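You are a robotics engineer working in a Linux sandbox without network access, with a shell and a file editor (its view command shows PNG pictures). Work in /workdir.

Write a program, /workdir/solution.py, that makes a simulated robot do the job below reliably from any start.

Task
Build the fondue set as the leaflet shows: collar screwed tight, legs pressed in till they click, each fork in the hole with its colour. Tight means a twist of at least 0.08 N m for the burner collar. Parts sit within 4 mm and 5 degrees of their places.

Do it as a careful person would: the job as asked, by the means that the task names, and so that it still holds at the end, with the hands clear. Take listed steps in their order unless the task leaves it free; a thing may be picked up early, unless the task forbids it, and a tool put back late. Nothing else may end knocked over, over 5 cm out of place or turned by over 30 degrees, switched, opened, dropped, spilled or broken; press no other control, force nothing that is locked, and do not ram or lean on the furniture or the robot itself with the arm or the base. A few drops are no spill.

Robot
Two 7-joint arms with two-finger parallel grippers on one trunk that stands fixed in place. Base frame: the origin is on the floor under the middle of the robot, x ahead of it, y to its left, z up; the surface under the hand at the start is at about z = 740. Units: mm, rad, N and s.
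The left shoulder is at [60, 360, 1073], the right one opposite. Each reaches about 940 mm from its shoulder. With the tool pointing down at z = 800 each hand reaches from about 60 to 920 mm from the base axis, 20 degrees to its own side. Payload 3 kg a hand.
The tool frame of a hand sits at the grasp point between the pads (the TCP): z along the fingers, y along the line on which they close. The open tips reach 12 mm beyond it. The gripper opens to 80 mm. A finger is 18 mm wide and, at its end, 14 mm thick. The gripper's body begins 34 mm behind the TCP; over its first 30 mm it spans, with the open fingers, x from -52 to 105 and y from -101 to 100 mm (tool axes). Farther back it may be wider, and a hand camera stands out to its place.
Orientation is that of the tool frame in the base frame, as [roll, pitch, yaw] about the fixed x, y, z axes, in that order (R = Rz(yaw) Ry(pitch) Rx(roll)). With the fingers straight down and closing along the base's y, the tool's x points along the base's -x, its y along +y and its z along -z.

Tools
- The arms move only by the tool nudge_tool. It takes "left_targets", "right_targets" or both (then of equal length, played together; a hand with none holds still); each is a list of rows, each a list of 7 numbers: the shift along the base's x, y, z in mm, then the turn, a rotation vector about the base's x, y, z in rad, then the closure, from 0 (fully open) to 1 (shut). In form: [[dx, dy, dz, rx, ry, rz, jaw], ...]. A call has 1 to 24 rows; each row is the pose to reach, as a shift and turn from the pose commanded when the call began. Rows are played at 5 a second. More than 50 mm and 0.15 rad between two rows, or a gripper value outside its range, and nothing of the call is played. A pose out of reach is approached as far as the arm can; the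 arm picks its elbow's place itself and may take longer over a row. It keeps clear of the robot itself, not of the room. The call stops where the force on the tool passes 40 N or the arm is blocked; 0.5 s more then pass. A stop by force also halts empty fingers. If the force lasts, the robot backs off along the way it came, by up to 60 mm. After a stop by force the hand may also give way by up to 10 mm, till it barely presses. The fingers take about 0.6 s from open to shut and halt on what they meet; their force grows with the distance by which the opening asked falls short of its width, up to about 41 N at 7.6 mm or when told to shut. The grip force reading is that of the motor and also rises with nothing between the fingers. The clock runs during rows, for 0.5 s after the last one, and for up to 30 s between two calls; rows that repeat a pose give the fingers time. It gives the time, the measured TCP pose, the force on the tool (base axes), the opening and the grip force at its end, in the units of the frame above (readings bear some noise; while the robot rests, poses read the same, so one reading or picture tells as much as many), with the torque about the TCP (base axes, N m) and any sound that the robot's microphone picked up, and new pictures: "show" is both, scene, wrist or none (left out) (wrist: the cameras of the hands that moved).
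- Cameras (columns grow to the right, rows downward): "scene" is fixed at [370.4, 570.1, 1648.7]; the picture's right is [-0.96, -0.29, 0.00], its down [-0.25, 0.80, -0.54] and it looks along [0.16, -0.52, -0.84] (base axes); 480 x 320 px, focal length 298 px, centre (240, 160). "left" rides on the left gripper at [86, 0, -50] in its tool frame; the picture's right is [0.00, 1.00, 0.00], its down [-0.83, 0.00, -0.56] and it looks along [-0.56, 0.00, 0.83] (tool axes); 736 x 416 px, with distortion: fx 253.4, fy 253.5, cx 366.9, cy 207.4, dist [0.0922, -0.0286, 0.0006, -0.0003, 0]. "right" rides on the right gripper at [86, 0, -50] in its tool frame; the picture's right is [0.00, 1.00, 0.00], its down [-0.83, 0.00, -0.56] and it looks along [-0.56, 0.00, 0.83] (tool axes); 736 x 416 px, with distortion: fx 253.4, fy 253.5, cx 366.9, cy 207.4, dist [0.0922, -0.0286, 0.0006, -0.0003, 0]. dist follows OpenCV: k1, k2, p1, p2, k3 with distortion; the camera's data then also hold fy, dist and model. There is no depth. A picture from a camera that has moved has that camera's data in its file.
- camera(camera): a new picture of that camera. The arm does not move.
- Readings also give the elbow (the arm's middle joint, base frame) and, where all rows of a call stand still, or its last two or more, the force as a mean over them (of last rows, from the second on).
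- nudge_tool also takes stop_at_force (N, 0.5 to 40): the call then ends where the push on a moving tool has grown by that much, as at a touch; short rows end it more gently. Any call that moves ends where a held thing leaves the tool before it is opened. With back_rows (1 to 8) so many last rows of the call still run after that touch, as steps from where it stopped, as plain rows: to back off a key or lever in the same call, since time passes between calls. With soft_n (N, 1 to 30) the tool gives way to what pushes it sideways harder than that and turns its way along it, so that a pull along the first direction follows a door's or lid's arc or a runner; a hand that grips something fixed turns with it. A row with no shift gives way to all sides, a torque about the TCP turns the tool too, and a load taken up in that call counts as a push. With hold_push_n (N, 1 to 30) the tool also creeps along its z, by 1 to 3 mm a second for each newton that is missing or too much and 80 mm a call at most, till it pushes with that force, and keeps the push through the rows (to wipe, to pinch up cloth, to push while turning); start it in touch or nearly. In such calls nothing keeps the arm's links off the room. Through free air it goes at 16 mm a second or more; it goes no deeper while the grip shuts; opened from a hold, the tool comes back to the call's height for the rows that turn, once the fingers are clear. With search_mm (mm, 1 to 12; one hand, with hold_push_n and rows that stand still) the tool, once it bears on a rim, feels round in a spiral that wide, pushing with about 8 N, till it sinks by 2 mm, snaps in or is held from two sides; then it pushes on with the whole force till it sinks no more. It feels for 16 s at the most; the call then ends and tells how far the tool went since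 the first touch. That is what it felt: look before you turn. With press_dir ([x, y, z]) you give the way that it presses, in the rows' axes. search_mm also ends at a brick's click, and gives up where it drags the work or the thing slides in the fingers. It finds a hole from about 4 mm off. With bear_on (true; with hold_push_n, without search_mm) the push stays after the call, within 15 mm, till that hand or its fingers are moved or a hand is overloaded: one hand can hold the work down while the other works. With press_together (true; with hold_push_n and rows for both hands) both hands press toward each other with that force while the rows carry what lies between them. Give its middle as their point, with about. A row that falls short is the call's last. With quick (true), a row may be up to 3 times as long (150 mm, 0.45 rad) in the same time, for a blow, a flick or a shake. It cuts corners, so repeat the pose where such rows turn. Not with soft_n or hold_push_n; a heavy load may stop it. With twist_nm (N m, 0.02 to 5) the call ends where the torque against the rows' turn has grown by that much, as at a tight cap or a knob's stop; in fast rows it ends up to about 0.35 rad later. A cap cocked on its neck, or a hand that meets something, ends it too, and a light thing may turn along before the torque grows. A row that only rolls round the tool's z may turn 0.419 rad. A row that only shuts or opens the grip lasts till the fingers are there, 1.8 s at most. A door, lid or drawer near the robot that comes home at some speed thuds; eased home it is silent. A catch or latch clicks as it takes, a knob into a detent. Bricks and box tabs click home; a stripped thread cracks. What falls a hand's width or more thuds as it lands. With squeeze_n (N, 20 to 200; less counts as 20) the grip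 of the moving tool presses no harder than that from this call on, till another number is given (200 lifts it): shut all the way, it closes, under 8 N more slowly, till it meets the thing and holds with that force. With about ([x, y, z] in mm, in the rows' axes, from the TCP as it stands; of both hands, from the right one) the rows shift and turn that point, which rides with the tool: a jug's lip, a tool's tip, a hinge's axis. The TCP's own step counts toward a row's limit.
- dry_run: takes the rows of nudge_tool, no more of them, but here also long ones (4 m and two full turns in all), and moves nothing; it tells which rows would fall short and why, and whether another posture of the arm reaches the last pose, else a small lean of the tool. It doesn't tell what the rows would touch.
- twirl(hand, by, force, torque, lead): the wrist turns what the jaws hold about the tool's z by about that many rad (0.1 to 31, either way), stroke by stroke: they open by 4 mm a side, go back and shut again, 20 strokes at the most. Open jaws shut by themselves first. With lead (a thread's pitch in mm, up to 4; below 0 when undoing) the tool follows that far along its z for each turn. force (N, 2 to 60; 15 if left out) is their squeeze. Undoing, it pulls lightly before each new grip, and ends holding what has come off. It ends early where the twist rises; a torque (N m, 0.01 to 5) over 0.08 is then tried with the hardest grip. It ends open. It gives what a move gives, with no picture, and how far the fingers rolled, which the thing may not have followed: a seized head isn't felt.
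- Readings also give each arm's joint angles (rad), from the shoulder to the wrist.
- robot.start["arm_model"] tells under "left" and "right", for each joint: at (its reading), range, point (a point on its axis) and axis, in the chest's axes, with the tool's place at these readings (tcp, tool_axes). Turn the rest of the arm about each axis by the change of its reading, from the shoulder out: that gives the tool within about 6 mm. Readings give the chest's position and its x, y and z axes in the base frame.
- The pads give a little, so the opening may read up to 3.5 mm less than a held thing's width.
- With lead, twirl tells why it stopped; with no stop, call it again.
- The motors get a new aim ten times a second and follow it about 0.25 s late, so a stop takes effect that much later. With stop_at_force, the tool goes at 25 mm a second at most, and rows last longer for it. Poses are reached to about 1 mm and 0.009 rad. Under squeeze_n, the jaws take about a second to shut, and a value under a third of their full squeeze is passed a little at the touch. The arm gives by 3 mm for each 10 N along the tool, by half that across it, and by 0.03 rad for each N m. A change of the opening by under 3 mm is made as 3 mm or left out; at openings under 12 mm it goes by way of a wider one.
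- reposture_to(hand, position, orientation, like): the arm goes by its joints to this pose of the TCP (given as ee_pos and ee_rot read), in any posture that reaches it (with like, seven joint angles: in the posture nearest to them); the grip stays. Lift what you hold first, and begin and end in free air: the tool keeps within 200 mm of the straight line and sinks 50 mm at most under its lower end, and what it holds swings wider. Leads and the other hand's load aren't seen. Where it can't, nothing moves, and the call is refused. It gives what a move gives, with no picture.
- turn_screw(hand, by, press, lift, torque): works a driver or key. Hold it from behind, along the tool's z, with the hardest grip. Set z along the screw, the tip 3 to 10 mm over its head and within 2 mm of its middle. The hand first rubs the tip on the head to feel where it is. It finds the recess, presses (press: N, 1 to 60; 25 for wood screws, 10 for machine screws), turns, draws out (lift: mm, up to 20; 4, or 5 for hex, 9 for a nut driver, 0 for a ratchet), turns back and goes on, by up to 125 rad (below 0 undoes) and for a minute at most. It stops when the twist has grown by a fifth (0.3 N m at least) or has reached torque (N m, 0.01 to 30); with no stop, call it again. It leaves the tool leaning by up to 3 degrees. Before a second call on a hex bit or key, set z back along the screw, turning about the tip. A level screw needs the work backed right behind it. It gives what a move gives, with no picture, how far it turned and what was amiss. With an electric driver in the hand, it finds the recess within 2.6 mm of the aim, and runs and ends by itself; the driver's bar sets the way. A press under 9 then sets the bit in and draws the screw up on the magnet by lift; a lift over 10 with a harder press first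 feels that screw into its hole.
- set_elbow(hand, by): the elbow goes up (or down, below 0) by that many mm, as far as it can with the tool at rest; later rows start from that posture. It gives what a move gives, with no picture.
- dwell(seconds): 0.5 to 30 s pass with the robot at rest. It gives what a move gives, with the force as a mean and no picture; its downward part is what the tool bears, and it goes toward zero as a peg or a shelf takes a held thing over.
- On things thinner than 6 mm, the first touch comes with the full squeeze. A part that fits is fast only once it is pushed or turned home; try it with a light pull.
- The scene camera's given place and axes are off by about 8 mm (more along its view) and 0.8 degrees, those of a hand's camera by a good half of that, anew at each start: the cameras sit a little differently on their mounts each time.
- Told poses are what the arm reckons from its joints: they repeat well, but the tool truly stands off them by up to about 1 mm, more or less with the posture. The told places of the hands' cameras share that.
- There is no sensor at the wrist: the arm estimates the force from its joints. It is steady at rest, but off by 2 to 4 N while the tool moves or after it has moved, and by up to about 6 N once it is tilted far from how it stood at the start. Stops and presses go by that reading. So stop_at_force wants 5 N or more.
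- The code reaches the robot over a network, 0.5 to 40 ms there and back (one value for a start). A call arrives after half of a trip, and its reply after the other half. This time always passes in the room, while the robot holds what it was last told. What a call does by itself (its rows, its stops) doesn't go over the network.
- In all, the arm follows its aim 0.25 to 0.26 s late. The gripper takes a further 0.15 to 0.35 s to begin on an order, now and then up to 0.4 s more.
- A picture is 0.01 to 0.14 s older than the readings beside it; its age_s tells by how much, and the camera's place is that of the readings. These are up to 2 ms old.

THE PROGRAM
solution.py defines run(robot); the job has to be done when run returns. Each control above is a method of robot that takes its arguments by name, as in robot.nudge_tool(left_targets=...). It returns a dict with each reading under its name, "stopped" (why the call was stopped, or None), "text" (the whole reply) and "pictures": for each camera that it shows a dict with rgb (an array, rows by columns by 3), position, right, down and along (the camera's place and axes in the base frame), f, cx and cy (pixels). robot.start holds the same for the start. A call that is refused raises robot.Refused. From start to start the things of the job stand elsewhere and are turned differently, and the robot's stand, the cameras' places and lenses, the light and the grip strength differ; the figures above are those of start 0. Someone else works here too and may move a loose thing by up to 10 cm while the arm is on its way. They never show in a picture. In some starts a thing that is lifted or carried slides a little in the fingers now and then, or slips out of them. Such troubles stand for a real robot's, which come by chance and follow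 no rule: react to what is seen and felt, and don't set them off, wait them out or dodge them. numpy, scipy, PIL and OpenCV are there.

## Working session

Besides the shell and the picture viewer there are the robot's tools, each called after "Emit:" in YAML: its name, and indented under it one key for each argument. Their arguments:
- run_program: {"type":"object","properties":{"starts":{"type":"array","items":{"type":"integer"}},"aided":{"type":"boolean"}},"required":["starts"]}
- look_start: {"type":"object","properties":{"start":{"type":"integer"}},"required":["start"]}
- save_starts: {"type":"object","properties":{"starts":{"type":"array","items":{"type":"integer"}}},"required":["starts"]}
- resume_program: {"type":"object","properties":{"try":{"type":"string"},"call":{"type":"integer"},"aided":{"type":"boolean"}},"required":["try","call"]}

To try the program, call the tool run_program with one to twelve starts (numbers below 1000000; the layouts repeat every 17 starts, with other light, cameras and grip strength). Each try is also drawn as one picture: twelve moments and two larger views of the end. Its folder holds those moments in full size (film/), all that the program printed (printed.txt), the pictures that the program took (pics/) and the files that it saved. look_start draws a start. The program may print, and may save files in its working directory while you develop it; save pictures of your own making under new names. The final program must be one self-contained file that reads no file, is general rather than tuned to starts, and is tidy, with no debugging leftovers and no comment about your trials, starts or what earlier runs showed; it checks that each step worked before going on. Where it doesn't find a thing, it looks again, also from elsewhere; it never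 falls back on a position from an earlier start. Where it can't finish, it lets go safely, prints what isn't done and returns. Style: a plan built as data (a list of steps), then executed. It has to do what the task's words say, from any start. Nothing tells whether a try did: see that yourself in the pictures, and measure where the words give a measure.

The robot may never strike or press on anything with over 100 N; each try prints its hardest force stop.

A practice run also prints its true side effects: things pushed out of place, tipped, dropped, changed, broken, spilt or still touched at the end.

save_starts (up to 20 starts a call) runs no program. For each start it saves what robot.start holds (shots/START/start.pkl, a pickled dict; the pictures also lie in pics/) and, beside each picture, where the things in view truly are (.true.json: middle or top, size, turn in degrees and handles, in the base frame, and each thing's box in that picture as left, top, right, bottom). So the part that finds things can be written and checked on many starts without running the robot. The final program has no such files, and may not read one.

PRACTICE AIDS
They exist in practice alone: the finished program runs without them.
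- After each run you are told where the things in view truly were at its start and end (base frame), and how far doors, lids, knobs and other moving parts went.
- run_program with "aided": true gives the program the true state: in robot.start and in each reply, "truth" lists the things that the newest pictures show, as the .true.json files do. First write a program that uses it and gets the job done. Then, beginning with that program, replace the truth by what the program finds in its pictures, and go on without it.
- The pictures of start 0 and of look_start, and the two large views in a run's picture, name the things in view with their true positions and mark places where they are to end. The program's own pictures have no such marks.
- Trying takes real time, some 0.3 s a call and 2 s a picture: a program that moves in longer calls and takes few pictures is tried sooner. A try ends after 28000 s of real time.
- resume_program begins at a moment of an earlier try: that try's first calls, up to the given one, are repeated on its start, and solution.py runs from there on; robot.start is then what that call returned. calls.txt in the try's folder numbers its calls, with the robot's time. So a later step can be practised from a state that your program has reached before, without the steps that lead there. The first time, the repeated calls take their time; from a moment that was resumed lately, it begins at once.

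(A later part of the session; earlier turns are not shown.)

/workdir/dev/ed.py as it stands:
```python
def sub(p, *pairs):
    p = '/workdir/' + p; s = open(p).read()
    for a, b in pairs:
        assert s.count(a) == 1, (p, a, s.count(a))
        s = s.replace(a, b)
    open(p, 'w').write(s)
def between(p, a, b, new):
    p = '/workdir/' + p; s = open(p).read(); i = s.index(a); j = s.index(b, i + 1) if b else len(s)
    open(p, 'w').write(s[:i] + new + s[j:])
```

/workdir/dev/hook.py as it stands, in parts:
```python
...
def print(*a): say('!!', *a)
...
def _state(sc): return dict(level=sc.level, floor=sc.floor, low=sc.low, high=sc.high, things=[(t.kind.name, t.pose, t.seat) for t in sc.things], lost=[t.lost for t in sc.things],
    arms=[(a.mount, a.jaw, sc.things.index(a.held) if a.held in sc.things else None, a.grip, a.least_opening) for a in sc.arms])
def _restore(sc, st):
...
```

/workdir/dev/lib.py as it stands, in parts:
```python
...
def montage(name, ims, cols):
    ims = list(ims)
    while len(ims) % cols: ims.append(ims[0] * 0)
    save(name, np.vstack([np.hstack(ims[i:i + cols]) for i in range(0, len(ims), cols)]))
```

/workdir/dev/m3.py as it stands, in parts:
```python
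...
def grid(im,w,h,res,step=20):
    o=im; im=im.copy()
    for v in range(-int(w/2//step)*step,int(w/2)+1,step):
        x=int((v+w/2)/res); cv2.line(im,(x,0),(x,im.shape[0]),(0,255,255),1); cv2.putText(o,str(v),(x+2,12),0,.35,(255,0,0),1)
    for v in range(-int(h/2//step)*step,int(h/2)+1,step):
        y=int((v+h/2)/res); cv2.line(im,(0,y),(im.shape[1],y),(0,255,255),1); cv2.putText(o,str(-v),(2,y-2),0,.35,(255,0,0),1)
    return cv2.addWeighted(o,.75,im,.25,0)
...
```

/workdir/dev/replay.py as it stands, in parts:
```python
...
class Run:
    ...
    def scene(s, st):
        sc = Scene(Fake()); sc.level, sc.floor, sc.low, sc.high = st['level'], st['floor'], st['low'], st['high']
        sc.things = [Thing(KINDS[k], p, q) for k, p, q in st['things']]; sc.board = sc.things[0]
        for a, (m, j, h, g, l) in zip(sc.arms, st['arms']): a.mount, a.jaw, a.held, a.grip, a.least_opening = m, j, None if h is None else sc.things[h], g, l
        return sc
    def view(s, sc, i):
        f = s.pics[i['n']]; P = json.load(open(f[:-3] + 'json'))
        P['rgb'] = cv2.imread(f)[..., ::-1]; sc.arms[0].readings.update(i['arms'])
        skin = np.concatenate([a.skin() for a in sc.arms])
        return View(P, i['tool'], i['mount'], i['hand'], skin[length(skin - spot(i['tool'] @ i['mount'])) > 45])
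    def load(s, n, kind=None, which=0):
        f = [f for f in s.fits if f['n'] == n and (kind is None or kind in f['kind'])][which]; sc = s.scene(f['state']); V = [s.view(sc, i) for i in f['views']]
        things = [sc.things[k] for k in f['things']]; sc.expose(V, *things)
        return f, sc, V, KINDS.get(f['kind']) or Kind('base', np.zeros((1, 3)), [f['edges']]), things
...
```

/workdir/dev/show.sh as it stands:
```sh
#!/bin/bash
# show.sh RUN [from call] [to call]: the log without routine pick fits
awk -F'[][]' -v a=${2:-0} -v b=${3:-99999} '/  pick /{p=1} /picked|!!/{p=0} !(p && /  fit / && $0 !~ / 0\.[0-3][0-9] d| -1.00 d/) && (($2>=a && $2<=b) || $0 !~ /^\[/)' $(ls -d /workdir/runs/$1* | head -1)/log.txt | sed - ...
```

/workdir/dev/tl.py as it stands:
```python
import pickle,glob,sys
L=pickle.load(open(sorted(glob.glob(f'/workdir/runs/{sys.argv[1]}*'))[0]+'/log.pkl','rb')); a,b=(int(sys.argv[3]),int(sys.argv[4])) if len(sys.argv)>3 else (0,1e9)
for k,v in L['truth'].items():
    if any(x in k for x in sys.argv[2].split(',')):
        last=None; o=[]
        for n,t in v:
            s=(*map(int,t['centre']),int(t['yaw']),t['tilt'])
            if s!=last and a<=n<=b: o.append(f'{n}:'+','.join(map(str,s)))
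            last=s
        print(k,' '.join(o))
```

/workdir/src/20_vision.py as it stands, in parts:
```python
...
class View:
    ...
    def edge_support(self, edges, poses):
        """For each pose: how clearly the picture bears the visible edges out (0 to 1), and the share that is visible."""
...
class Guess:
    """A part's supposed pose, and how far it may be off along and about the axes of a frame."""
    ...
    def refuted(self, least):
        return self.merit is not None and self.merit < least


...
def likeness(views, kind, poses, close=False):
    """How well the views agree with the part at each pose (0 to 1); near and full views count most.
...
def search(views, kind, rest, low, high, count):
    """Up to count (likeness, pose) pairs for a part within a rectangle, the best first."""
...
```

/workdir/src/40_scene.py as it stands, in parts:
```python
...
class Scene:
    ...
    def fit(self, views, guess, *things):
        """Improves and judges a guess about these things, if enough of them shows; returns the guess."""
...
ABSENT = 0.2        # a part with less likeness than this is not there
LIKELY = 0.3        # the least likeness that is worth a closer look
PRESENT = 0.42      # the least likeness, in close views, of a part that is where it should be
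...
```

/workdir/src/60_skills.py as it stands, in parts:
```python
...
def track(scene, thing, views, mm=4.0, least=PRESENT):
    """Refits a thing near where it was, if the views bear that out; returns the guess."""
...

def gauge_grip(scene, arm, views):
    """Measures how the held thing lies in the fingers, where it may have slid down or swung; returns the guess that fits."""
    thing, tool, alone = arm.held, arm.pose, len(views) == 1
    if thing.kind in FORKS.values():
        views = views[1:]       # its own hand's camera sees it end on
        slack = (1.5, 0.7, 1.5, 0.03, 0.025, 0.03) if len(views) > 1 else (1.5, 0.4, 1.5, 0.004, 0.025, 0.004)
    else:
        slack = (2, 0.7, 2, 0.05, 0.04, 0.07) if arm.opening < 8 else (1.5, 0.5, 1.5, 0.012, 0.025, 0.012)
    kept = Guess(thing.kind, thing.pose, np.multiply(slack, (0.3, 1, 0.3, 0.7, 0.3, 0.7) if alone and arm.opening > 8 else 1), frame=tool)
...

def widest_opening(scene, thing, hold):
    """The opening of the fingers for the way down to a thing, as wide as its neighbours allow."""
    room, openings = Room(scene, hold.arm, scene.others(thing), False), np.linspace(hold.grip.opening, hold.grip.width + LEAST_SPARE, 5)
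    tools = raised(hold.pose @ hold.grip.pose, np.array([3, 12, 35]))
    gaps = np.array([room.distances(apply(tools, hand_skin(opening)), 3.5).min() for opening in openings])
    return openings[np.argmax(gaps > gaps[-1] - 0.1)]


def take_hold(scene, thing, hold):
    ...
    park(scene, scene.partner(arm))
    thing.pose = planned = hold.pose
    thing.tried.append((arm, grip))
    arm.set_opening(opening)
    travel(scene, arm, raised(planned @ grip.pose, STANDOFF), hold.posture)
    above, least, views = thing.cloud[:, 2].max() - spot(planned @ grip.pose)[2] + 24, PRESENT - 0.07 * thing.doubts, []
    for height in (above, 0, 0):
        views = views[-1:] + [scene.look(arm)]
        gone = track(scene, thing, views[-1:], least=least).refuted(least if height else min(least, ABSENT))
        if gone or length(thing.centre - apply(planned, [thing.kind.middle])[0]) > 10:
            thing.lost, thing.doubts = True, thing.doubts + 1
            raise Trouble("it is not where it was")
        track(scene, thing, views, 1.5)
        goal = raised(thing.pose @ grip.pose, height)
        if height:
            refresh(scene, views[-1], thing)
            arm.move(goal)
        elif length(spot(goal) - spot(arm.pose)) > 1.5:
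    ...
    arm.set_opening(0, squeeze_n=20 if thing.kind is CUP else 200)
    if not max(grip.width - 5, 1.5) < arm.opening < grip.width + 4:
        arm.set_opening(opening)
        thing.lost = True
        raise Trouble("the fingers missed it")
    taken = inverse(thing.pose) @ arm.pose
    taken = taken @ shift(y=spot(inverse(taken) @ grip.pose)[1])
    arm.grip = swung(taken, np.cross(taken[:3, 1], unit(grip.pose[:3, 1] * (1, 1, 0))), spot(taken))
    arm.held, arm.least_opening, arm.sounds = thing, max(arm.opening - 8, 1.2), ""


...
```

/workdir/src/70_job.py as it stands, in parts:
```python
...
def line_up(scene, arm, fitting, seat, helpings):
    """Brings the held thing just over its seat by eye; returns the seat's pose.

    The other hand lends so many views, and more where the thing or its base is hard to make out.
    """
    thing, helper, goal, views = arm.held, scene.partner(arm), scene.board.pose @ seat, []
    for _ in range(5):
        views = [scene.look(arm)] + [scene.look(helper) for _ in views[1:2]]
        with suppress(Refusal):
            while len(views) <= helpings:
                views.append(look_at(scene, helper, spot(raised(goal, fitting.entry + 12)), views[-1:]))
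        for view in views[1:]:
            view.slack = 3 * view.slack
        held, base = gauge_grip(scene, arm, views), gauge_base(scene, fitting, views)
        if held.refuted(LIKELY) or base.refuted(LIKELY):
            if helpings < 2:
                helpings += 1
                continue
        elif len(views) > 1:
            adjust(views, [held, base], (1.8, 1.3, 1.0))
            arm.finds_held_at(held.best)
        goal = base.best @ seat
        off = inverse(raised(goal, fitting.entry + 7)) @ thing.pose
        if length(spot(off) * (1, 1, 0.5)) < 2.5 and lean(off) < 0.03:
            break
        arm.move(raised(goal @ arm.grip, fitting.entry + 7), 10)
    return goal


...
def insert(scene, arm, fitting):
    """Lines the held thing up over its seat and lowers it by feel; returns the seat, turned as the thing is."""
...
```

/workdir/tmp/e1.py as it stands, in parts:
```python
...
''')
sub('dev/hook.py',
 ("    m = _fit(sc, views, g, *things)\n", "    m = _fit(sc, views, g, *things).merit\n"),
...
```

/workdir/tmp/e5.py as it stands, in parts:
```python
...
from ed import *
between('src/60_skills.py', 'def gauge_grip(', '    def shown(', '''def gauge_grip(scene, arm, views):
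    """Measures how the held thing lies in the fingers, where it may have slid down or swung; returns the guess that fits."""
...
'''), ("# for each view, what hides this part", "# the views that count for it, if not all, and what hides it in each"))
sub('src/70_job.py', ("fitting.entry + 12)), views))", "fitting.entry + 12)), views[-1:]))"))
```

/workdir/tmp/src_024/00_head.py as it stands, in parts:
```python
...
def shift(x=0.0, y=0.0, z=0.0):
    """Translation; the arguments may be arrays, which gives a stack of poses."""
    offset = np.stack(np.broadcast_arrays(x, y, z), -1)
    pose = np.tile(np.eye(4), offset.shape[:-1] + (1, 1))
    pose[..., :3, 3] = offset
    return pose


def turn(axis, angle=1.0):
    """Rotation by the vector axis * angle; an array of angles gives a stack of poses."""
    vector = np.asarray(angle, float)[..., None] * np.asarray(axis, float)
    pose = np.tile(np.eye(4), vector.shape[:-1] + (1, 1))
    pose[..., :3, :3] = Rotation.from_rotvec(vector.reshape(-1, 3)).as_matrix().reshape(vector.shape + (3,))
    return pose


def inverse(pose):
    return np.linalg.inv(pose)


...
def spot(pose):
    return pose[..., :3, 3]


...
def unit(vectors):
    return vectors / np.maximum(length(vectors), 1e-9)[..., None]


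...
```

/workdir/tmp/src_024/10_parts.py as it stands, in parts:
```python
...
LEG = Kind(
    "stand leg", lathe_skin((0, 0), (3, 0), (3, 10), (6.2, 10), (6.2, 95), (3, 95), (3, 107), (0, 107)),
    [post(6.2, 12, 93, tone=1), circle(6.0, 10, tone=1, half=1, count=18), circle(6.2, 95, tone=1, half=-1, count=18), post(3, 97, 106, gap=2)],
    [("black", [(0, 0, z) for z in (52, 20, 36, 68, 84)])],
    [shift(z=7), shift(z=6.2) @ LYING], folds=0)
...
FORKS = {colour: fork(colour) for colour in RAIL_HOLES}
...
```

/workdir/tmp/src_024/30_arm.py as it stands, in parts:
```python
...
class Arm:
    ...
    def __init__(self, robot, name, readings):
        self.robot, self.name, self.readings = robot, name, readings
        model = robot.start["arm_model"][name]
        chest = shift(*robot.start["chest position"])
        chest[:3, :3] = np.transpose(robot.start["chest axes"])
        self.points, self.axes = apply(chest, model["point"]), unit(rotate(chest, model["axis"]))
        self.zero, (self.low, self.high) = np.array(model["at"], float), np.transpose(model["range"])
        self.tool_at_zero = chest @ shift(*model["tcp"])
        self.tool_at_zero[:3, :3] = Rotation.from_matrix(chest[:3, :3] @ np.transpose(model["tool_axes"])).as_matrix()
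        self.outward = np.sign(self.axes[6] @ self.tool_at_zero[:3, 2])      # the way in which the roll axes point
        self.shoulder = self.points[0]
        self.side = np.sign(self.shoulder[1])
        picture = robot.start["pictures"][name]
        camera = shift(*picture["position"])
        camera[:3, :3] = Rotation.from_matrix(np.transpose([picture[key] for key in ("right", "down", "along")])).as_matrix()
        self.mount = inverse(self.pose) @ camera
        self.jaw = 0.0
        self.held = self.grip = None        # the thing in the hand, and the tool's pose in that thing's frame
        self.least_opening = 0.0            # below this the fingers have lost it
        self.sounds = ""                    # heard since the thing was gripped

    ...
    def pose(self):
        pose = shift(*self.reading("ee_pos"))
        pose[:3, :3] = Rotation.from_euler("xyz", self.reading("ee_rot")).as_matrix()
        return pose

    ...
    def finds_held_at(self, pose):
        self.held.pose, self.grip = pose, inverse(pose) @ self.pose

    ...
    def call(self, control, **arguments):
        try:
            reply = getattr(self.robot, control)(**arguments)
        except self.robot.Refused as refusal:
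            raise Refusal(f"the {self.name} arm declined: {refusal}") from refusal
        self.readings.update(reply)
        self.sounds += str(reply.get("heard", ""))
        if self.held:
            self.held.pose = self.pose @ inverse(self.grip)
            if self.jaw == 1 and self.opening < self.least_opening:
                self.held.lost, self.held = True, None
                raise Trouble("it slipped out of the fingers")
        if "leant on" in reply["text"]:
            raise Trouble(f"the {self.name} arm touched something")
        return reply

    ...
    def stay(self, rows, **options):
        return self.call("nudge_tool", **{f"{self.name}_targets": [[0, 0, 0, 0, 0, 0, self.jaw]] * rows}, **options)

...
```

```bash
cd /workdir; sed -n '/^\[30[0-9]\]/,/^\[317\]/p' runs/024_start14/log.txt | cut -c1-200 | head -40; python3 dev/tl.py 024_start14 leg 300 345 | cut -c1-900; python3 - <<'E'
import sys; sys.path.insert(0,'dev')
from replay import *
R=Run('024_start14')
ims=[cv2.imread(R.pics[n])[::-1,::-1,::-1] for n in (319,323,338,341)]
montage('a',ims,2)
E
```

```text
[300]     fit board x1 0.63 d [-0.49  0.11 -0.02] [0.  0.  0.1]
[300]     fit stand leg x1 0.59 d [-0.12 -0.9   0.37] [-1.5  0.5  0.1]
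[300] === 6 stand leg t=605 real=763
[300]   pick left [464. 110. 802.] cost 0.3 grip [ 0.  0. 80.] z [ 0.  0. -1.] q [ 0.55  0.01  0.    2.46  0.    0.67 -0.83]
[310]     fit stand leg x1 0.64 d [0.03 0.27 0.03] [ 0.1 -0.1 -0.1]
[310]     fit stand leg x1 0.64 d [0.01 0.02 0.02] [ 0.  -0.1 -0. ]
[310]     fit leg block x1 0.36 d [-0.18  0.27  0.08] [-0.   0.   0.2]
[310]     fit stand leg x1 0.72 d [0.14 0.26 0.13] [ 0.  0. -0.]
[310]     fit green fork x1 0.42 d [-0.06 -0.19 -0.01] [-0.  -0.   0.2]
[310]     fit white fork x1 0.48 d [-0.27 -0.88 -0.08] [ 0.   0.  -0.4]
[312]     fit stand leg x1 0.71 d [ 0.1  -0.17  0.09] [0. 0. 0.]
[312]     fit stand leg x2 0.69 d [-0.04  0.11  0.06] [ 0. -0. -0.]
[314]     fit stand leg x1 0.74 d [ 0.17 -0.05  0.04] [-0. -0.  0.]
[314]     fit stand leg x2 0.73 d [-0.07  0.03  0.04] [-0.  0.  0.]
[315]   picked: op 13.0 F [ 1.4  0.5 -3.3] M [-0.07 -0.04 -0.11]
[316] !! mishap: it slipped out of the fingers
[319]     search stand leg 1 [0.43]
[319]     search stand leg 1 [0.17]
[323]     search stand leg 2 [0.47]
[323]     search stand leg 2 [0.28]
[323]   found again stand leg [675.3 -13.  800.8] lean 0
[323]   pick right [675. -13. 801.] cost 6.1 grip [10.  0. 78.] z [-0.94  0.   -0.34] q [ 0.85  0.75 -0.09  1.57 -1.26  1.29 -0.87]
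[334]     fit stand leg x1 0.14 d [ 0.29 -0.06  0.  ] [ 0. -0. -0.]
[334] !! mishap: it is not where it was
[338]     search stand leg 1 [0.55]
[338]     search stand leg 1 [0.43]
[341]     search stand leg 2 [0.55]
[341]     search stand leg 2 [0.4]
[341]   found again stand leg [ 668.6 -104.   800.8] lean 0
[341]   pick right [ 669. -104.  801.] cost 4.3 grip [ 0.  0. 82.] z [-0.25  0.   -0.97] q [ 0.45  0.46 -0.01  1.83 -0.33  0.79 -1.69]
[350]     fit stand leg x1 -1.00 d [0. 0. 0.] [0. 0. 0.]
[350]     fit stand leg x1 -1.00 d [0. 0. 0.] [0. 0. 0.]
[352]     fit stand leg x1 -1.00 d [0. 0. 0.] [0. 0. 0.]
[352]     fit stand leg x2 -1.00 d [0. 0. 0.] [0. 0. 0.]
[354]     fit stand leg x1 0.45 d [ 5.62 -3.58  0.01] [ 0.1 -0.  -0. ]
[354]     fit stand leg x2 0.45 d [ 0.08 -0.21  0.06] [ 0. -0.  0.]
[357]   picked: op 13.0 F [-1.8 -0.5  1.9] M [ 0.14 -0.24  0.02]
[359]     fit stand leg x1 0.26 d [ 0.02 -0.18 -0.06] [-0.2  0.  -0. ]
[359]     fit stand leg x1 0.55 d [ 0.84 -0.1   0.14] [0.1 0.3 0. ]
[359]   GRIP changed [ 2.34 -0.08 -5.67] [0.13 8.88 0.02] op 13.0
```

View /workdir/tmp/a.png

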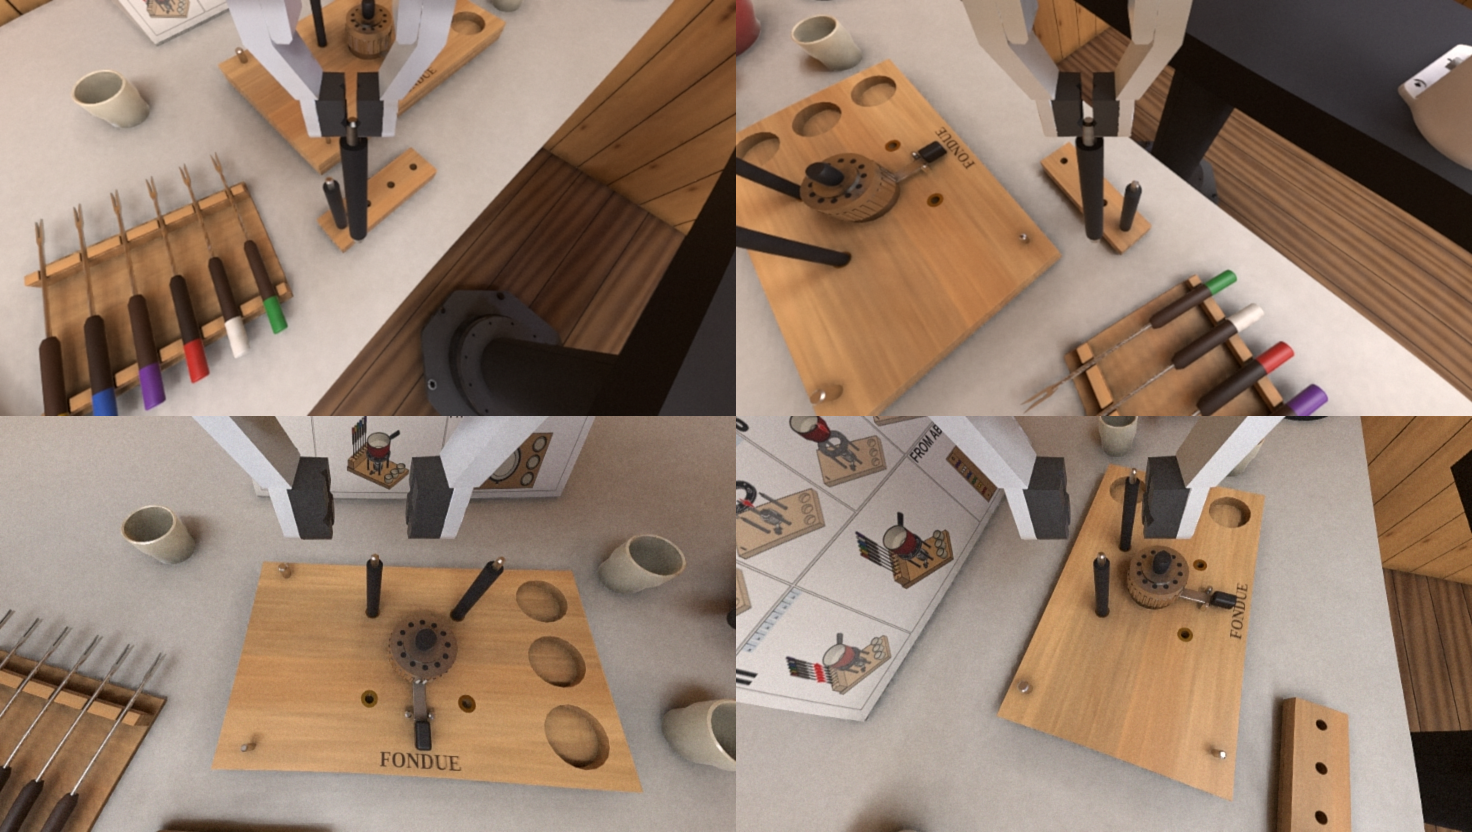

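```bash
cd /workdir; python3 - <<'E'
import pickle,glob
for run,ns,h in (('024_start14',range(314,324),'left'),):
    L=pickle.load(open(f'runs/{run}/log.pkl','rb'))
    for n in ns:
        r=L['reads'].get(n)
        if r: print(n, r[h+'_ee_pos'], r[h+'_opening'], r[h+'_gripper_force'], r[h+'_ft_force'])
    print([ (n,t['centre'],t['tilt']) for k,v in L['truth'].items() if 'leg' in k for n,t in v if 316<=n<=323])
E
grep -n "slipped" runs/02[34]_*/log.txt | cut -c1-120; sed -n 314,320p runs/024_start14/calls.txt
```

```text
315 [464.3, 110.1, 829.1] 13.0 33.1 [1.4, 0.5, -3.3]
316 [463.8, 109.9, 864.2] 4.7 33.0 [-0.7, -1.8, -4.0]
317 [452.4, 127.0, 941.9] 4.7 33.0 [0.0, -0.9, -3.1]
318 [439.8, 141.8, 942.5] 4.7 32.5 [0.0, -0.3, -2.7]
320 [462.3, 137.9, 942.7] 4.7 32.6 [-0.1, -1.5, -2.2]
321 [484.9, 135.7, 942.5] 4.7 32.7 [-0.1, -1.5, -2.2]
322 [496.1, 133.8, 941.9] 4.7 32.9 [3.1, 0.0, -0.3]
[]
runs/023_start11/log.txt:159:[151] !! mishap: it slipped out of the fingers
runs/023_start11/log.txt:429:[412] !! mishap: it slipped out of the fingers
runs/023_start2/log.txt:664:[756] !! mishap: it slipped out of the fingers
runs/023_start3/log.txt:53:[70] !! mishap: it slipped out of the fingers
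runs/023_start6/log.txt:278:[268] !! mishap: it slipped out of the fingers
runs/023_start6/log.txt:384:[378] !! mishap: it slipped out of the fingers
runs/024_start14/log.txt:48:[82] !! mishap: it slipped out of the fingers
runs/024_start14/log.txt:295:[316] !! mishap: it slipped out of the fingers
runs/024_start15/log.txt:204:[234] !! mishap: it slipped out of the fingers
runs/024_start15/log.txt:495:[507] !! mishap: it slipped out of the fingers
runs/024_start27/log.txt:844:[1157] !! mishap: it slipped out of the fingers
314 631.5 s camera
315 633.3 s nudge_tool
316 635.0 s nudge_tool
317 637.2 s nudge_tool
318 639.4 s nudge_tool
319 639.4 s camera
320 642.3 s nudge_tool
```

```bash
cd /workdir; dev/show.sh 024_start15 490 530 | head -60; python3 dev/tl.py 024_start15 pickle 480 560 | cut -c1-600
```

```text
[491] r {'stop_at_force': 7} [755.3 -273.1 792.8] F [1.3 0.4 -0.3] op 5.4 | stopped in row 10 
[491] inserted at [-0.22 0.76 0.55] F [1.3 0.4 -0.3]
[494] fit board x1 0.75 d [-0.03 0.19 -0.23] [-0. -0.2 -0. ]
[494] fit pickle bowl x1 0.77 d [0.4 -0.4 0.97] [-0.2 0.1 -0. ]
[494] === 12 pickle bowl t=927 real=1146
[494] pick right [507. -140. 762.] cost 0.4 grip [0. 0. 37.] z [0. 0. -1.] q [0.46 0.18 0. 2.41 0. 0.55 -0.33]
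[504] picked: op 54.7 F [2.2 0.6 -0.4] M [-0.18 0.07 0.26]
[506] fit pickle bowl x1 0.68 d [0.01 -0.18 0.02] [0.2 -0. 0. ]
[506] fit pickle bowl x1 0.68 d [0.02 -0.19 0.02] [0.3 -0. 0. ]
[506] fit leg block x1 0.35 d [-0.71 0.91 0.24] [-0.1 -0.1 -0.3]
[506] insert
[507] r {} [522.3 -195.9 848.8] F [0.6 1.2 -1.6] op 38.8 | stopped in row 7 (right hand): the held thing left the tool; the commanded pose is now the measured one
[507] !! mishap: it slipped out of the fingers
[509] search pickle bowl 1 [0.2]
[513] search pickle bowl 2 [0.21]
[517] search pickle bowl 3 [0.21]
pickle bowl 480:505,-140,761,-83,0 480:786,-384,761,-118,0 480:663,-269,775,106,0 481:505,-140,761,-83,0 481:786,-384,761,-118,0 481:663,-269,775,106,0 482:505,-140,761,-83,0 482:789,-386,763,-119,4 482:663,-269,775,106,0 483:505,-140,761,-83,0 483:789,-387,795,-119,5 483:663,-269,775,106,0 484:505,-140,761,-83,0 484:790,-386,797,-119,5 484:663,-269,775,106,0 485:505,-140,761,-83,0 485:790,-386,797,-119,5 485:663,-269,775,106,0 486:505,-140,761,-83,0 486:730,-269,833,-84,1 486:663,-269,775,106,0 487:505,-140,761,-83,0 487:730,-269,833,-84,1 487:663,-269,775,106,0 488:505,-140,761,-83,0 488:730
```

```bash
cd /workdir; for f in runs/02[34]_*/log.txt; do grep -B3 -A0 "slipped" $f | grep -E "picked|left the|slipped|thud" | sed "s,^,$(basename $(dirname $f)) ," | sed -E 's/ +/ /g' | cut -c1-210; done; grep -h "GRIP changed" runs/024_*/log.txt | sed -E 's/ +/ /g' | head -40
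```

```text
023_start11 [150] picked: op 52.7 F [ 1.3 -0.4 0.6] M [-0.11 0.31 0.09]
023_start11 [151] r {} [842.7 -81.8 814.8] F [ 2.4 -0.3 0.3] op 39.1 | stopped in row 6 (right hand): the held thing left the tool; the commanded pose is now the measured one
023_start11 [151] !! mishap: it slipped out of the fingers
023_start11 [411] picked: op 5.0 F [1.2 0.5 6.5] M [ 0.17 0.18 -0.15]
023_start11 [412] r {} [ 517.2 -130.9 816.2] F [ 2. 0.2 -0.2] op 0.0 | stopped in row 6 (right hand): the held thing left the tool; the commanded pose is now the measured one
023_start11 [412] !! mishap: it slipped out of the fingers
023_start2 [755] picked: op 10.6 F [-3.9 0.6 -1.2] M [-0.03 -0.4 -0.03]
023_start2 [756] l {} [530.6 327.5 804.8] F [-0.6 -1.6 -2.5] op 0.0 | stopped in row 6 (left hand): the held thing left the tool; the commanded pose is now the measured one
023_start2 [756] !! mishap: it slipped out of the fingers
023_start3 [70] r {} [ 620.7 -303.1 837.9] F [-1.6 -2.3 -0.1] op 0.0 | stopped in row 13 (right hand): the held thing left the tool; the commanded pose is now the measured one
023_start3 [70] !! mishap: it slipped out of the fingers
023_start6 [267] picked: op 30.7 F [0.4 0.6 1.6] M [-0.26 0.2 0.12]
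023_start6 [268] r {} [ 480.5 -440.1 788.7] F [1.2 0.4 0.2] op 0.0 | stopped in row 6 (right hand): the held thing left the tool; the commanded pose is now the measured one
023_start6 [268] !! mishap: it slipped out of the fingers
023_start6 [377] picked: op 55.0 F [-0.1 0.9 -0.5] M [-0.13 -0.02 0.06]
023_start6 [378] l {} [842.6 122.6 814. ] F [-0.5 0.4 -1.7] op 44.9 | stopped in row 6 (left hand): the held thing left the tool; the commanded pose is now the measured one
023_start6 [378] !! mishap: it slipped out of the fingers
024_start14 [81] picked: op 52.2 F [-0.7 -0.1 2. ] M [ 0.11 -0.25 -0.02]
024_start14 [82] r {} [ 423.9 -317.4 804.1] F [-0.8 -0.6 1.8] op 42.1 | stopped in row 6 (right hand): the held thing left the tool; the commanded pose is now the measured one
024_start14 [82] !! mishap: it slipped out of the fingers
024_start14 [315] picked: op 13.0 F [ 1.4 0.5 -3.3] M [-0.07 -0.04 -0.11]
024_start14 [316] !! mishap: it slipped out of the fingers
024_start15 [233] picked: op 54.7 F [-0.8 -2.9 -0.8] M [0.15 0.05 0.39]
024_start15 [234] l {} [844.2 61.8 814.8] F [-0.6 -3.6 1.2] op 0.0 | stopped in row 6 (left hand): the held thing left the tool; the commanded pose is now the measured one
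024_start15 [234] !! mishap: it slipped out of the fingers
024_start15 [507] r {} [ 522.3 -195.9 848.8] F [ 0.6 1.2 -1.6] op 38.8 | stopped in row 7 (right hand): the held thing left the tool; the commanded pose is now the measured one
024_start15 [507] !! mishap: it slipped out of the fingers
024_start27 [1154] picked: op 10.8 F [-0.2 -0.6 2.5] M [0.28 0.31 0.09]
024_start27 [1157] l {} [515.9 381.9 997.1] F [ 0.7 -2.5 -0.1] op 0.0 | heard: thud / stopped in row 9 (left hand): the held thing left the tool; the commanded pose is now the measured one
024_start27 [1157] !! mishap: it slipped out of the fingers
[226] GRIP changed [ 1.11 0.09 -0.78] [-0.36 -4.72 0.2 ] op 54.3
[406] GRIP changed [ 0.76 -0.43 0.91] [-2.92 -0.23 0.62] op 3.3
[431] GRIP changed [-0.95 -0.18 -0.94] [5.23 0.55 1.8 ] op 3.6
[451] GRIP changed [ 1.39 0.14 -2.55] [ 0.31 -13.29 -0.14] op 53.4
[469] GRIP changed [-1.29 -0.08 -1.63] [4.82 0.31 2.4 ] op 5.1
[471] GRIP changed [ 0.65 -0.07 -1.78] [ 1.9 -0.48 -1.31] op 5.1
[902] GRIP changed [ 0.43 -0.05 0.15] [ 2.72 0.77 -0.76] op 3.3
[359] GRIP changed [ 2.34 -0.08 -5.67] [0.13 8.88 0.02] op 13.0
[363] GRIP changed [ 0.74 0.05 -2.84] [-0.95 17.44 0.06] op 12.6
[435] GRIP changed [-0.54 0.15 -0.6 ] [-2.33 -0.61 -0.5 ] op 3.4
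[463] GRIP changed [-0.68 0.85 -1.96] [-5.4 0.06 -1.27] op 3.4
[485] GRIP changed [-1.5 -0.61 -1.3 ] [4.24 0.25 2.75] op 5.4
[353] GRIP changed [-0.19 0.24 0.13] [-2.42 0.7 -0.24] op 5.5
[376] GRIP changed [-0.49 -0.09 -1.86] [5.08 0.25 0.88] op 4.1
[378] GRIP changed [ 0.99 -0.45 -2.03] [ 0.45 -0.98 -2.18] op 4.1
[410] GRIP changed [-0.88 -0.05 -2.06] [5.06 0.45 1.59] op 4.8
[437] GRIP changed [-0.09 -0.5 -2.36] [5.15 0.82 0.27] op 4.4
[306] GRIP changed [-0.6 -0.06 -1.26] [ 3.35 -0.66 -1.18] op 3.2
[334] GRIP changed [-0.74 0.43 -1.28] [-3.78 -0.31 -1.45] op 4.8
[357] GRIP changed [-1.49 -0.33 -2.36] [4.94 0.42 2.82] op 4.4
[615] GRIP changed [-0.38 0.75 0.36] [-0.25 -2.55 -1.14] op 10.4
```

```bash
cd /workdir; python3 - <<'E'
import sys; sys.path.insert(0,'dev')
from replay import *
R=Run('024_start15')
ims=[cv2.imread(R.pics[n])[::-1,::-1,::-1] for n in (509,513,517,506)]
montage('a',ims,2)
print([(n,t) for n,t in R.log['truth']['pickle bowl'] if n in (509,)])
E
```

```text
[(509, {'name': 'pickle bowl', 'centre': [478.0, -246.0, 765.0], 'size': [56.0, 53.0, 42.0], 'yaw': 14.0, 'tilt': 86, 'foot_top_z': [737.0, 793.0]}), (509, {'name': 'pickle bowl', 'centre': [729.0, -267.0, 775.0], 'size': [56.0, 53.0, 42.0], 'yaw': -86.0, 'tilt': 0, 'foot_top_z': [754.0, 796.0]}), (509, {'name': 'pickle bowl', 'centre': [663.0, -269.0, 775.0], 'size': [56.0, 53.0, 42.0], 'yaw': 106.0, 'tilt': 0, 'foot_top_z': [754.0, 796.0]})]
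```

View /workdir/tmp/a.png

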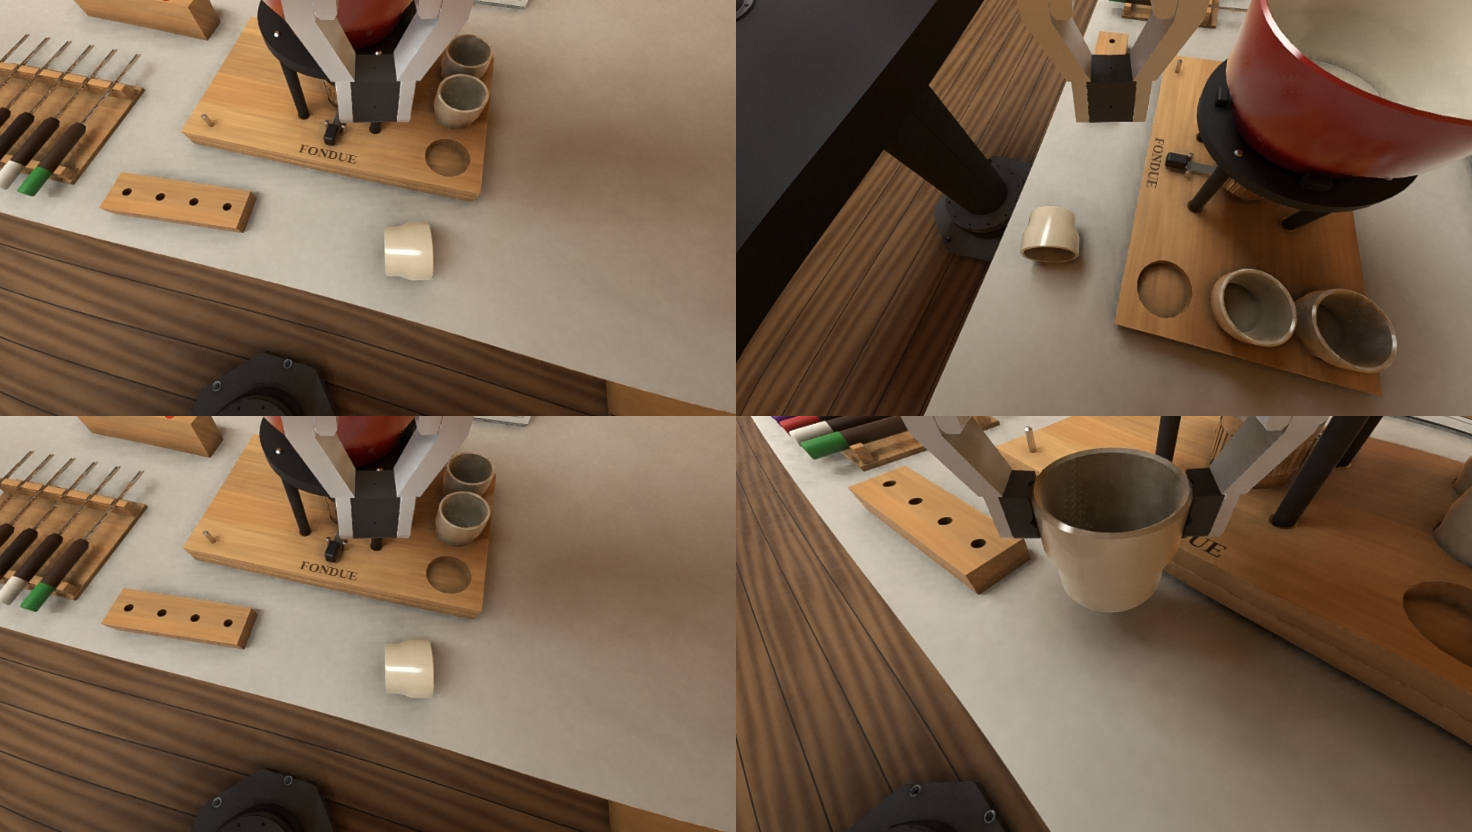

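```bash
cd /workdir; python3 - <<'E'
import pickle,glob,re,numpy as np
# truth-based: distance tool-to-thing centre over each carry
for d in sorted(glob.glob('runs/02[34]_*')):
    L=pickle.load(open(d+'/log.pkl','rb')); txt=open(d+'/log.txt').read().split('\n')
    if 'reads' not in L: continue
    cur=None; out=[]
    for l in txt:
        m=re.match(r'\[(\d+)\]\s+pick (\w+)',l)
        if m: hand=m.group(2)
        m=re.match(r'\[(\d+)\]\s+picked',l)
        if m: cur=int(m.group(1))
        m=re.match(r'\[(\d+)\]\s+(inserted|!!|set down)',l)
        if m and cur:
            end=int(m.group(1)); p0=np.array(L['reads'][cur][hand+'_ee_pos'])
            best=min(((np.linalg.norm(np.array(t['centre'])-p0),k) for k,v in L['truth'].items() for n,t in v if n==cur),default=None)
            if best:
                k=best[1]; ds=[]
                for n in range(cur,end):
                    if n in L['reads']:
                        p=np.array(L['reads'][n][hand+'_ee_pos']); c=[np.linalg.norm(np.array(t['centre'])-p) for q,t in L['truth'][k] if q==n]
                        if c: ds.append(min(c))
                if ds and np.ptp(ds)>2.5 and 'pot' not in k and np.ptp(ds)<60: out.append(f'{k[-9:]}@{cur}:'+','.join(f'{x-ds[0]:.0f}' for x in ds[:7]))
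            cur=None
    print(d[5:],' | '.join(out)[:400])
E
```

```text
023_start1 due board@97:0,34,57,18,19,15 | rner bowl@210:0,17,-4,-33,-35
023_start10 
023_start11 ckle bowl@235:0,17,30,47,24,-1,-2
023_start12 
023_start2 ping fork@527:0,0,0,0,-0,-1,-1
023_start3 
023_start4 
023_start5 rner bowl@219:0,17,-9,-37,-39
023_start6 rner bowl@166:0,16,-7,-36,-37
023_start7 snuffer@117:0,6,51,35,33 | stand leg@194:0,14
023_start8 ckle bowl@352:0,0,0,0,5,4,5
023_start9 rner bowl@176:0,17,-5,-33,-35 | snuffer@250:0,19,34,8,7,4 | snuffer@280:0,24,39,13,11
024_start13 ping fork@571:0,-1,0,-1,-1,-2,-2 | ping fork@776:0,1,0,1,0,-0,-1
024_start14 
024_start15 
024_start16 
024_start21 
024_start27 
```

```bash
cd /workdir; cat dev/t39.py dev/t37.py; cd dev; OMP_NUM_THREADS=1 python3 t39.py h 2>&1 | tail -70 | cut -c1-200
```

```text
from t37 import *
mode = sys.argv[1]
import replay
if 'v' in mode:
    def skin(self):
        balls = self.links(self.joints[None])[0, :, None] + LINK_RADII[:, None, None] * BALL
        return np.r_[apply(self.pose, hand_skin(self.opening + 7)), balls.reshape(-1, 3)]
    Arm.skin = skin
if 'c' in mode:
    for k in FORKS.values(): k.outlines = list(k.outlines) + [circle(float(os.environ.get('R', 5.8)), float(os.environ.get('ZZ', 124)), tone=1, half=1, count=30)]
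if 'l' in mode:
    def home_in(views, guess, rounds=4, count=400):
        noise = np.random.default_rng(0).standard_normal((rounds, count, 6)); noise[:, 0] = 0
        edges = guess.kind.edges[::1 + len(guess.kind.edges) // 160]
        for k in range(rounds):
            changes = guess.change + noise[k] * guess.slack * 0.45 ** k
            poses = guess.changed_by(changes)
            supports, shares = np.stack([view.edge_support(edges, poses) for view in views], 1)
            merit = ((supports - 0.25) * shares).sum(0) / (shares.sum(0).mean() + 0.05) - 0.004 * ((changes / guess.slack) ** 2).sum(1)
            guess.change = changes[np.argmax(merit)]
    lib.home_in = home_in
E = []; bad = []
for c in C * (__name__ == '__main__'):
    f, sc, V, arm = case(c)
    if spot(arm.grip)[2] < 190: continue
    P0 = arm.held.pose; g = gauge_grip(sc, arm, V); e = err(g.best, c[3]); E.append(np.r_[length(e[:2]), abs(e[2]), g.merit or 0])
    if E[-1][0] > 3: bad.append(f'{c[0][9:]}:{c[1]}={E[-1][0]:.0f}(x{len(V)},{length(err(P0, c[3])[:2]):.0f})')
if E: E = np.array(E); print(mode, len(E), 'xy', np.percentile(E[:, 0], [50, 75, 90, 97]), 'z', np.percentile(E[:, 1], [50, 90]), 'm', np.percentile(E[:, 2], [0, 10, 50]), *bad)
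from replay import *
import lib
C = pickle.load(open('../tmp/forkcases.pkl', 'rb')); RR = {}
def case(c):
    name, n, kn, T = c; R = RR.setdefault(name, None) or Run(name); RR[name] = R
    f, sc, V, kind, th = R.load(n, kn, 0); arm = [a for a in sc.arms if a.held][0]
    for v in V[1:]: v.slack = 3 * v.slack
    sc.arms[0].readings.update(f['views'][0]['arms']); return f, sc, V, arm
def err(P, T): return (apply(P, [(0, 0, 107.5)])[0] - T['centre'])
if __name__ == '__main__':
    for c in C[int(sys.argv[1])::2]:
        f, sc, V, arm = case(c); P0 = arm.held.pose; t0 = time.time(); g = gauge_grip(sc, arm, V)
        print(f"{c[0][4:]:8}{c[1]:5} {c[2][:2]} x{len(V)} h{spot(arm.grip)[2]:.0f} m{100 * (g.merit or 0):.0f} e0 {length(err(P0, c[3])[:2]):.1f} e", err(g.best, c[3]).round(1), f"tilt {np.degrees(lean(g.best)):.1f}/{c[3]['tilt']:.0f} {time.time() - t0:.1f}s", flush=True)
h 86 xy [1.3  3.14 6.07 7.86] z [0.71 2.46] m [0.43 0.48 0.61] 27:537=4(x2,4) 27:563=4(x3,5) 27:568=5(x3,6) 27:615=7(x3,9) 27:621=7(x3,9) 27:670=8(x2,10) 27:673=8(x2,8) 27:676=8(x2,8) 27:679=8(x2,8) 2
```

```bash
cd /workdir; cp -r src tmp/src_025pre; python3 - <<'E'
import sys; sys.path.insert(0,'dev')
from ed import *
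sub('src/30_arm.py',
 ("""        self.least_opening = 0.0            # below this the fingers have lost it
""",""),
 ("""            if self.jaw == 1 and self.opening < self.least_opening:
""","""            if "left the tool" in reply["text"]:
                self.stay(5)        # the fingers may catch it again
            if self.jaw == 1 and self.opening < 1.2:
"""))
between('src/60_skills.py','def gauge_grip','def widest_opening','''def slid_pose(arm, views, widest):
    """The likeliest pose of the held thing if it has slid down in the fingers, or swung by up to the widest angle."""
    drop, swing = (grid.ravel() for grid in np.meshgrid(np.arange(-6, 36, 1.5), np.arange(-widest, widest, 0.02)))
    poses = arm.pose @ shift(*np.outer(unit(-arm.pose[2, :3] * (1, 0, 1)), drop)) @ turn(Y, swing) @ inverse(arm.grip)
    return poses[np.argmax(likeness(views, arm.held.kind, poses, close=True) * fairness(views, arm.held, poses))]


def fairness(views, thing, poses):
    """Makes poses count for less where less of the thing would show than where it is thought to be."""
    shown, usual = (sum(view.edge_support(thing.kind.edges, each)[1] for view in views) for each in (poses, thing.pose))
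    return np.minimum(1, shown / (usual + 1e-6))


def gauge_grip(scene, arm, views):
    """Measures how the held thing lies in the fingers; returns the guess that fits. The first view is the hand's own."""
    thing, tool, alone, is_fork = arm.held, arm.pose, len(views) == 1, arm.held.kind in FORKS.values()
    if thing.kind is LEG and arm.opening < 8 and spot(arm.grip)[2] < 100:
        arm.finds_held_at(thing.pose @ shift(z=spot(arm.grip)[2] - 110))        # it hangs by its peg now
    if is_fork:
        views = views[1:]       # its own hand's camera sees it end on
        slack = (1.5, 0.7, 1.5, 0.03, 0.025, 0.03) if len(views) > 1 else (1.5, 0.4, 1.5, 0.004, 0.025, 0.004)
    else:
        slack = (2, 0.7, 2, 0.05, 0.04, 0.07) if arm.opening < 8 else (1.5, 0.5, 1.5, 0.012, 0.025, 0.012)
    kept = Guess(thing.kind, thing.pose, np.multiply(slack, (0.3, 1, 0.3, 0.7, 0.3, 0.7) if alone and arm.opening > 8 else 1), frame=tool)
    if alone and thing.kind.awkward:
        return kept
    guess, merit = kept, (scene.fit(views, kept, thing).merit or 0) * fairness(views, thing, kept.best)
    if len(views) > is_fork:
        moved = scene.fit(views, Guess(thing.kind, slid_pose(arm, views, 0.4 if alone else 1.2), slack, frame=tool), thing)
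        if (moved.merit or 0) * fairness(views, thing, moved.best) > max(merit + 0.1, PRESENT + 0.05):
            guess, merit = moved, moved.merit
    if merit > LIKELY:
        arm.finds_held_at(guess.best)
    else:
        kept.change[:] = 0
    return guess


''')
sub('src/60_skills.py',
 ('arm.held, arm.least_opening, arm.sounds = thing, max(arm.opening - 8, 1.2), ""','arm.held, arm.sounds = thing, ""'),
 ("""        gone = track(scene, thing, views[-1:], least=least).refuted(least if height else min(least, ABSENT))
""","""        seen = track(scene, thing, views[-1:], least=least)
        gone = (seen.merit or 0) < least if height else seen.refuted(min(least, ABSENT))
"""))
sub('src/70_job.py',("if held.refuted(LIKELY) or base.refuted(LIKELY):","if held.refuted(LIKELY + 0.08 * (len(views) == 2)) or base.refuted(LIKELY):"))
sub('dev/hook.py',("a.grip, a.least_opening) for a in sc.arms])","a.grip, 0) for a in sc.arms])"))
E
grep -c "fit .* x1 -1.00" runs/024_*/log.txt; python3 - <<'E'
import glob,re
# first look of take_hold: how often was the merit None / what is the distribution
ms=[]
for f in sorted(glob.glob('/workdir/runs/02[34]_*/log.txt')):
    L=open(f).read().split('\n')
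    for i,l in enumerate(L):
        if re.search(r'  pick (left|right)',l):
            for q in L[i+1:i+6]:
                m=re.search(r'fit (.*) x1 (\S+)',q)
                if m: ms.append((float(m.group(2)),m.group(1),f[14:25],q[:6])); break
ms.sort(); print(len(ms)); print([m for m in ms if m[0]<0 or .3<m[0]<.47])
E
cd dev;  OMP_NUM_THREADS=1 python3 t39.py h 2>&1 | tail -3 | cut -c1-500
```

```text
runs/024_start13/log.txt:46
runs/024_start14/log.txt:23
runs/024_start15/log.txt:25
runs/024_start16/log.txt:39
runs/024_start21/log.txt:0
runs/024_start27/log.txt:77
347
[(-1.0, 'stand leg', '024_start14', '[350] ')]
h 86 xy [1.24 3.14 5.84 7.79] z [0.7  2.25] m [0.4  0.48 0.61] 27:537=4(x2,4) 27:563=4(x3,5) 27:568=5(x3,6) 27:615=7(x3,9) 27:621=7(x3,9) 27:670=8(x2,10) 27:673=8(x2,8) 27:676=8(x2,8) 27:679=8(x2,8) 27:703=5(x3,9) 27:709=5(x3,8) 27:757=7(x3,10) 27:763=5(x3,9) 7:554=6(x2,14) 2:548=3(x2,3) 2:649=3(x3,5) 2:711=5(x2,5) 2:714=7(x2,7) 2:833=3(x2,8) 5:702=4(x3,4) 5:708=4(x3,4) 5:759=5(x3,5)
```

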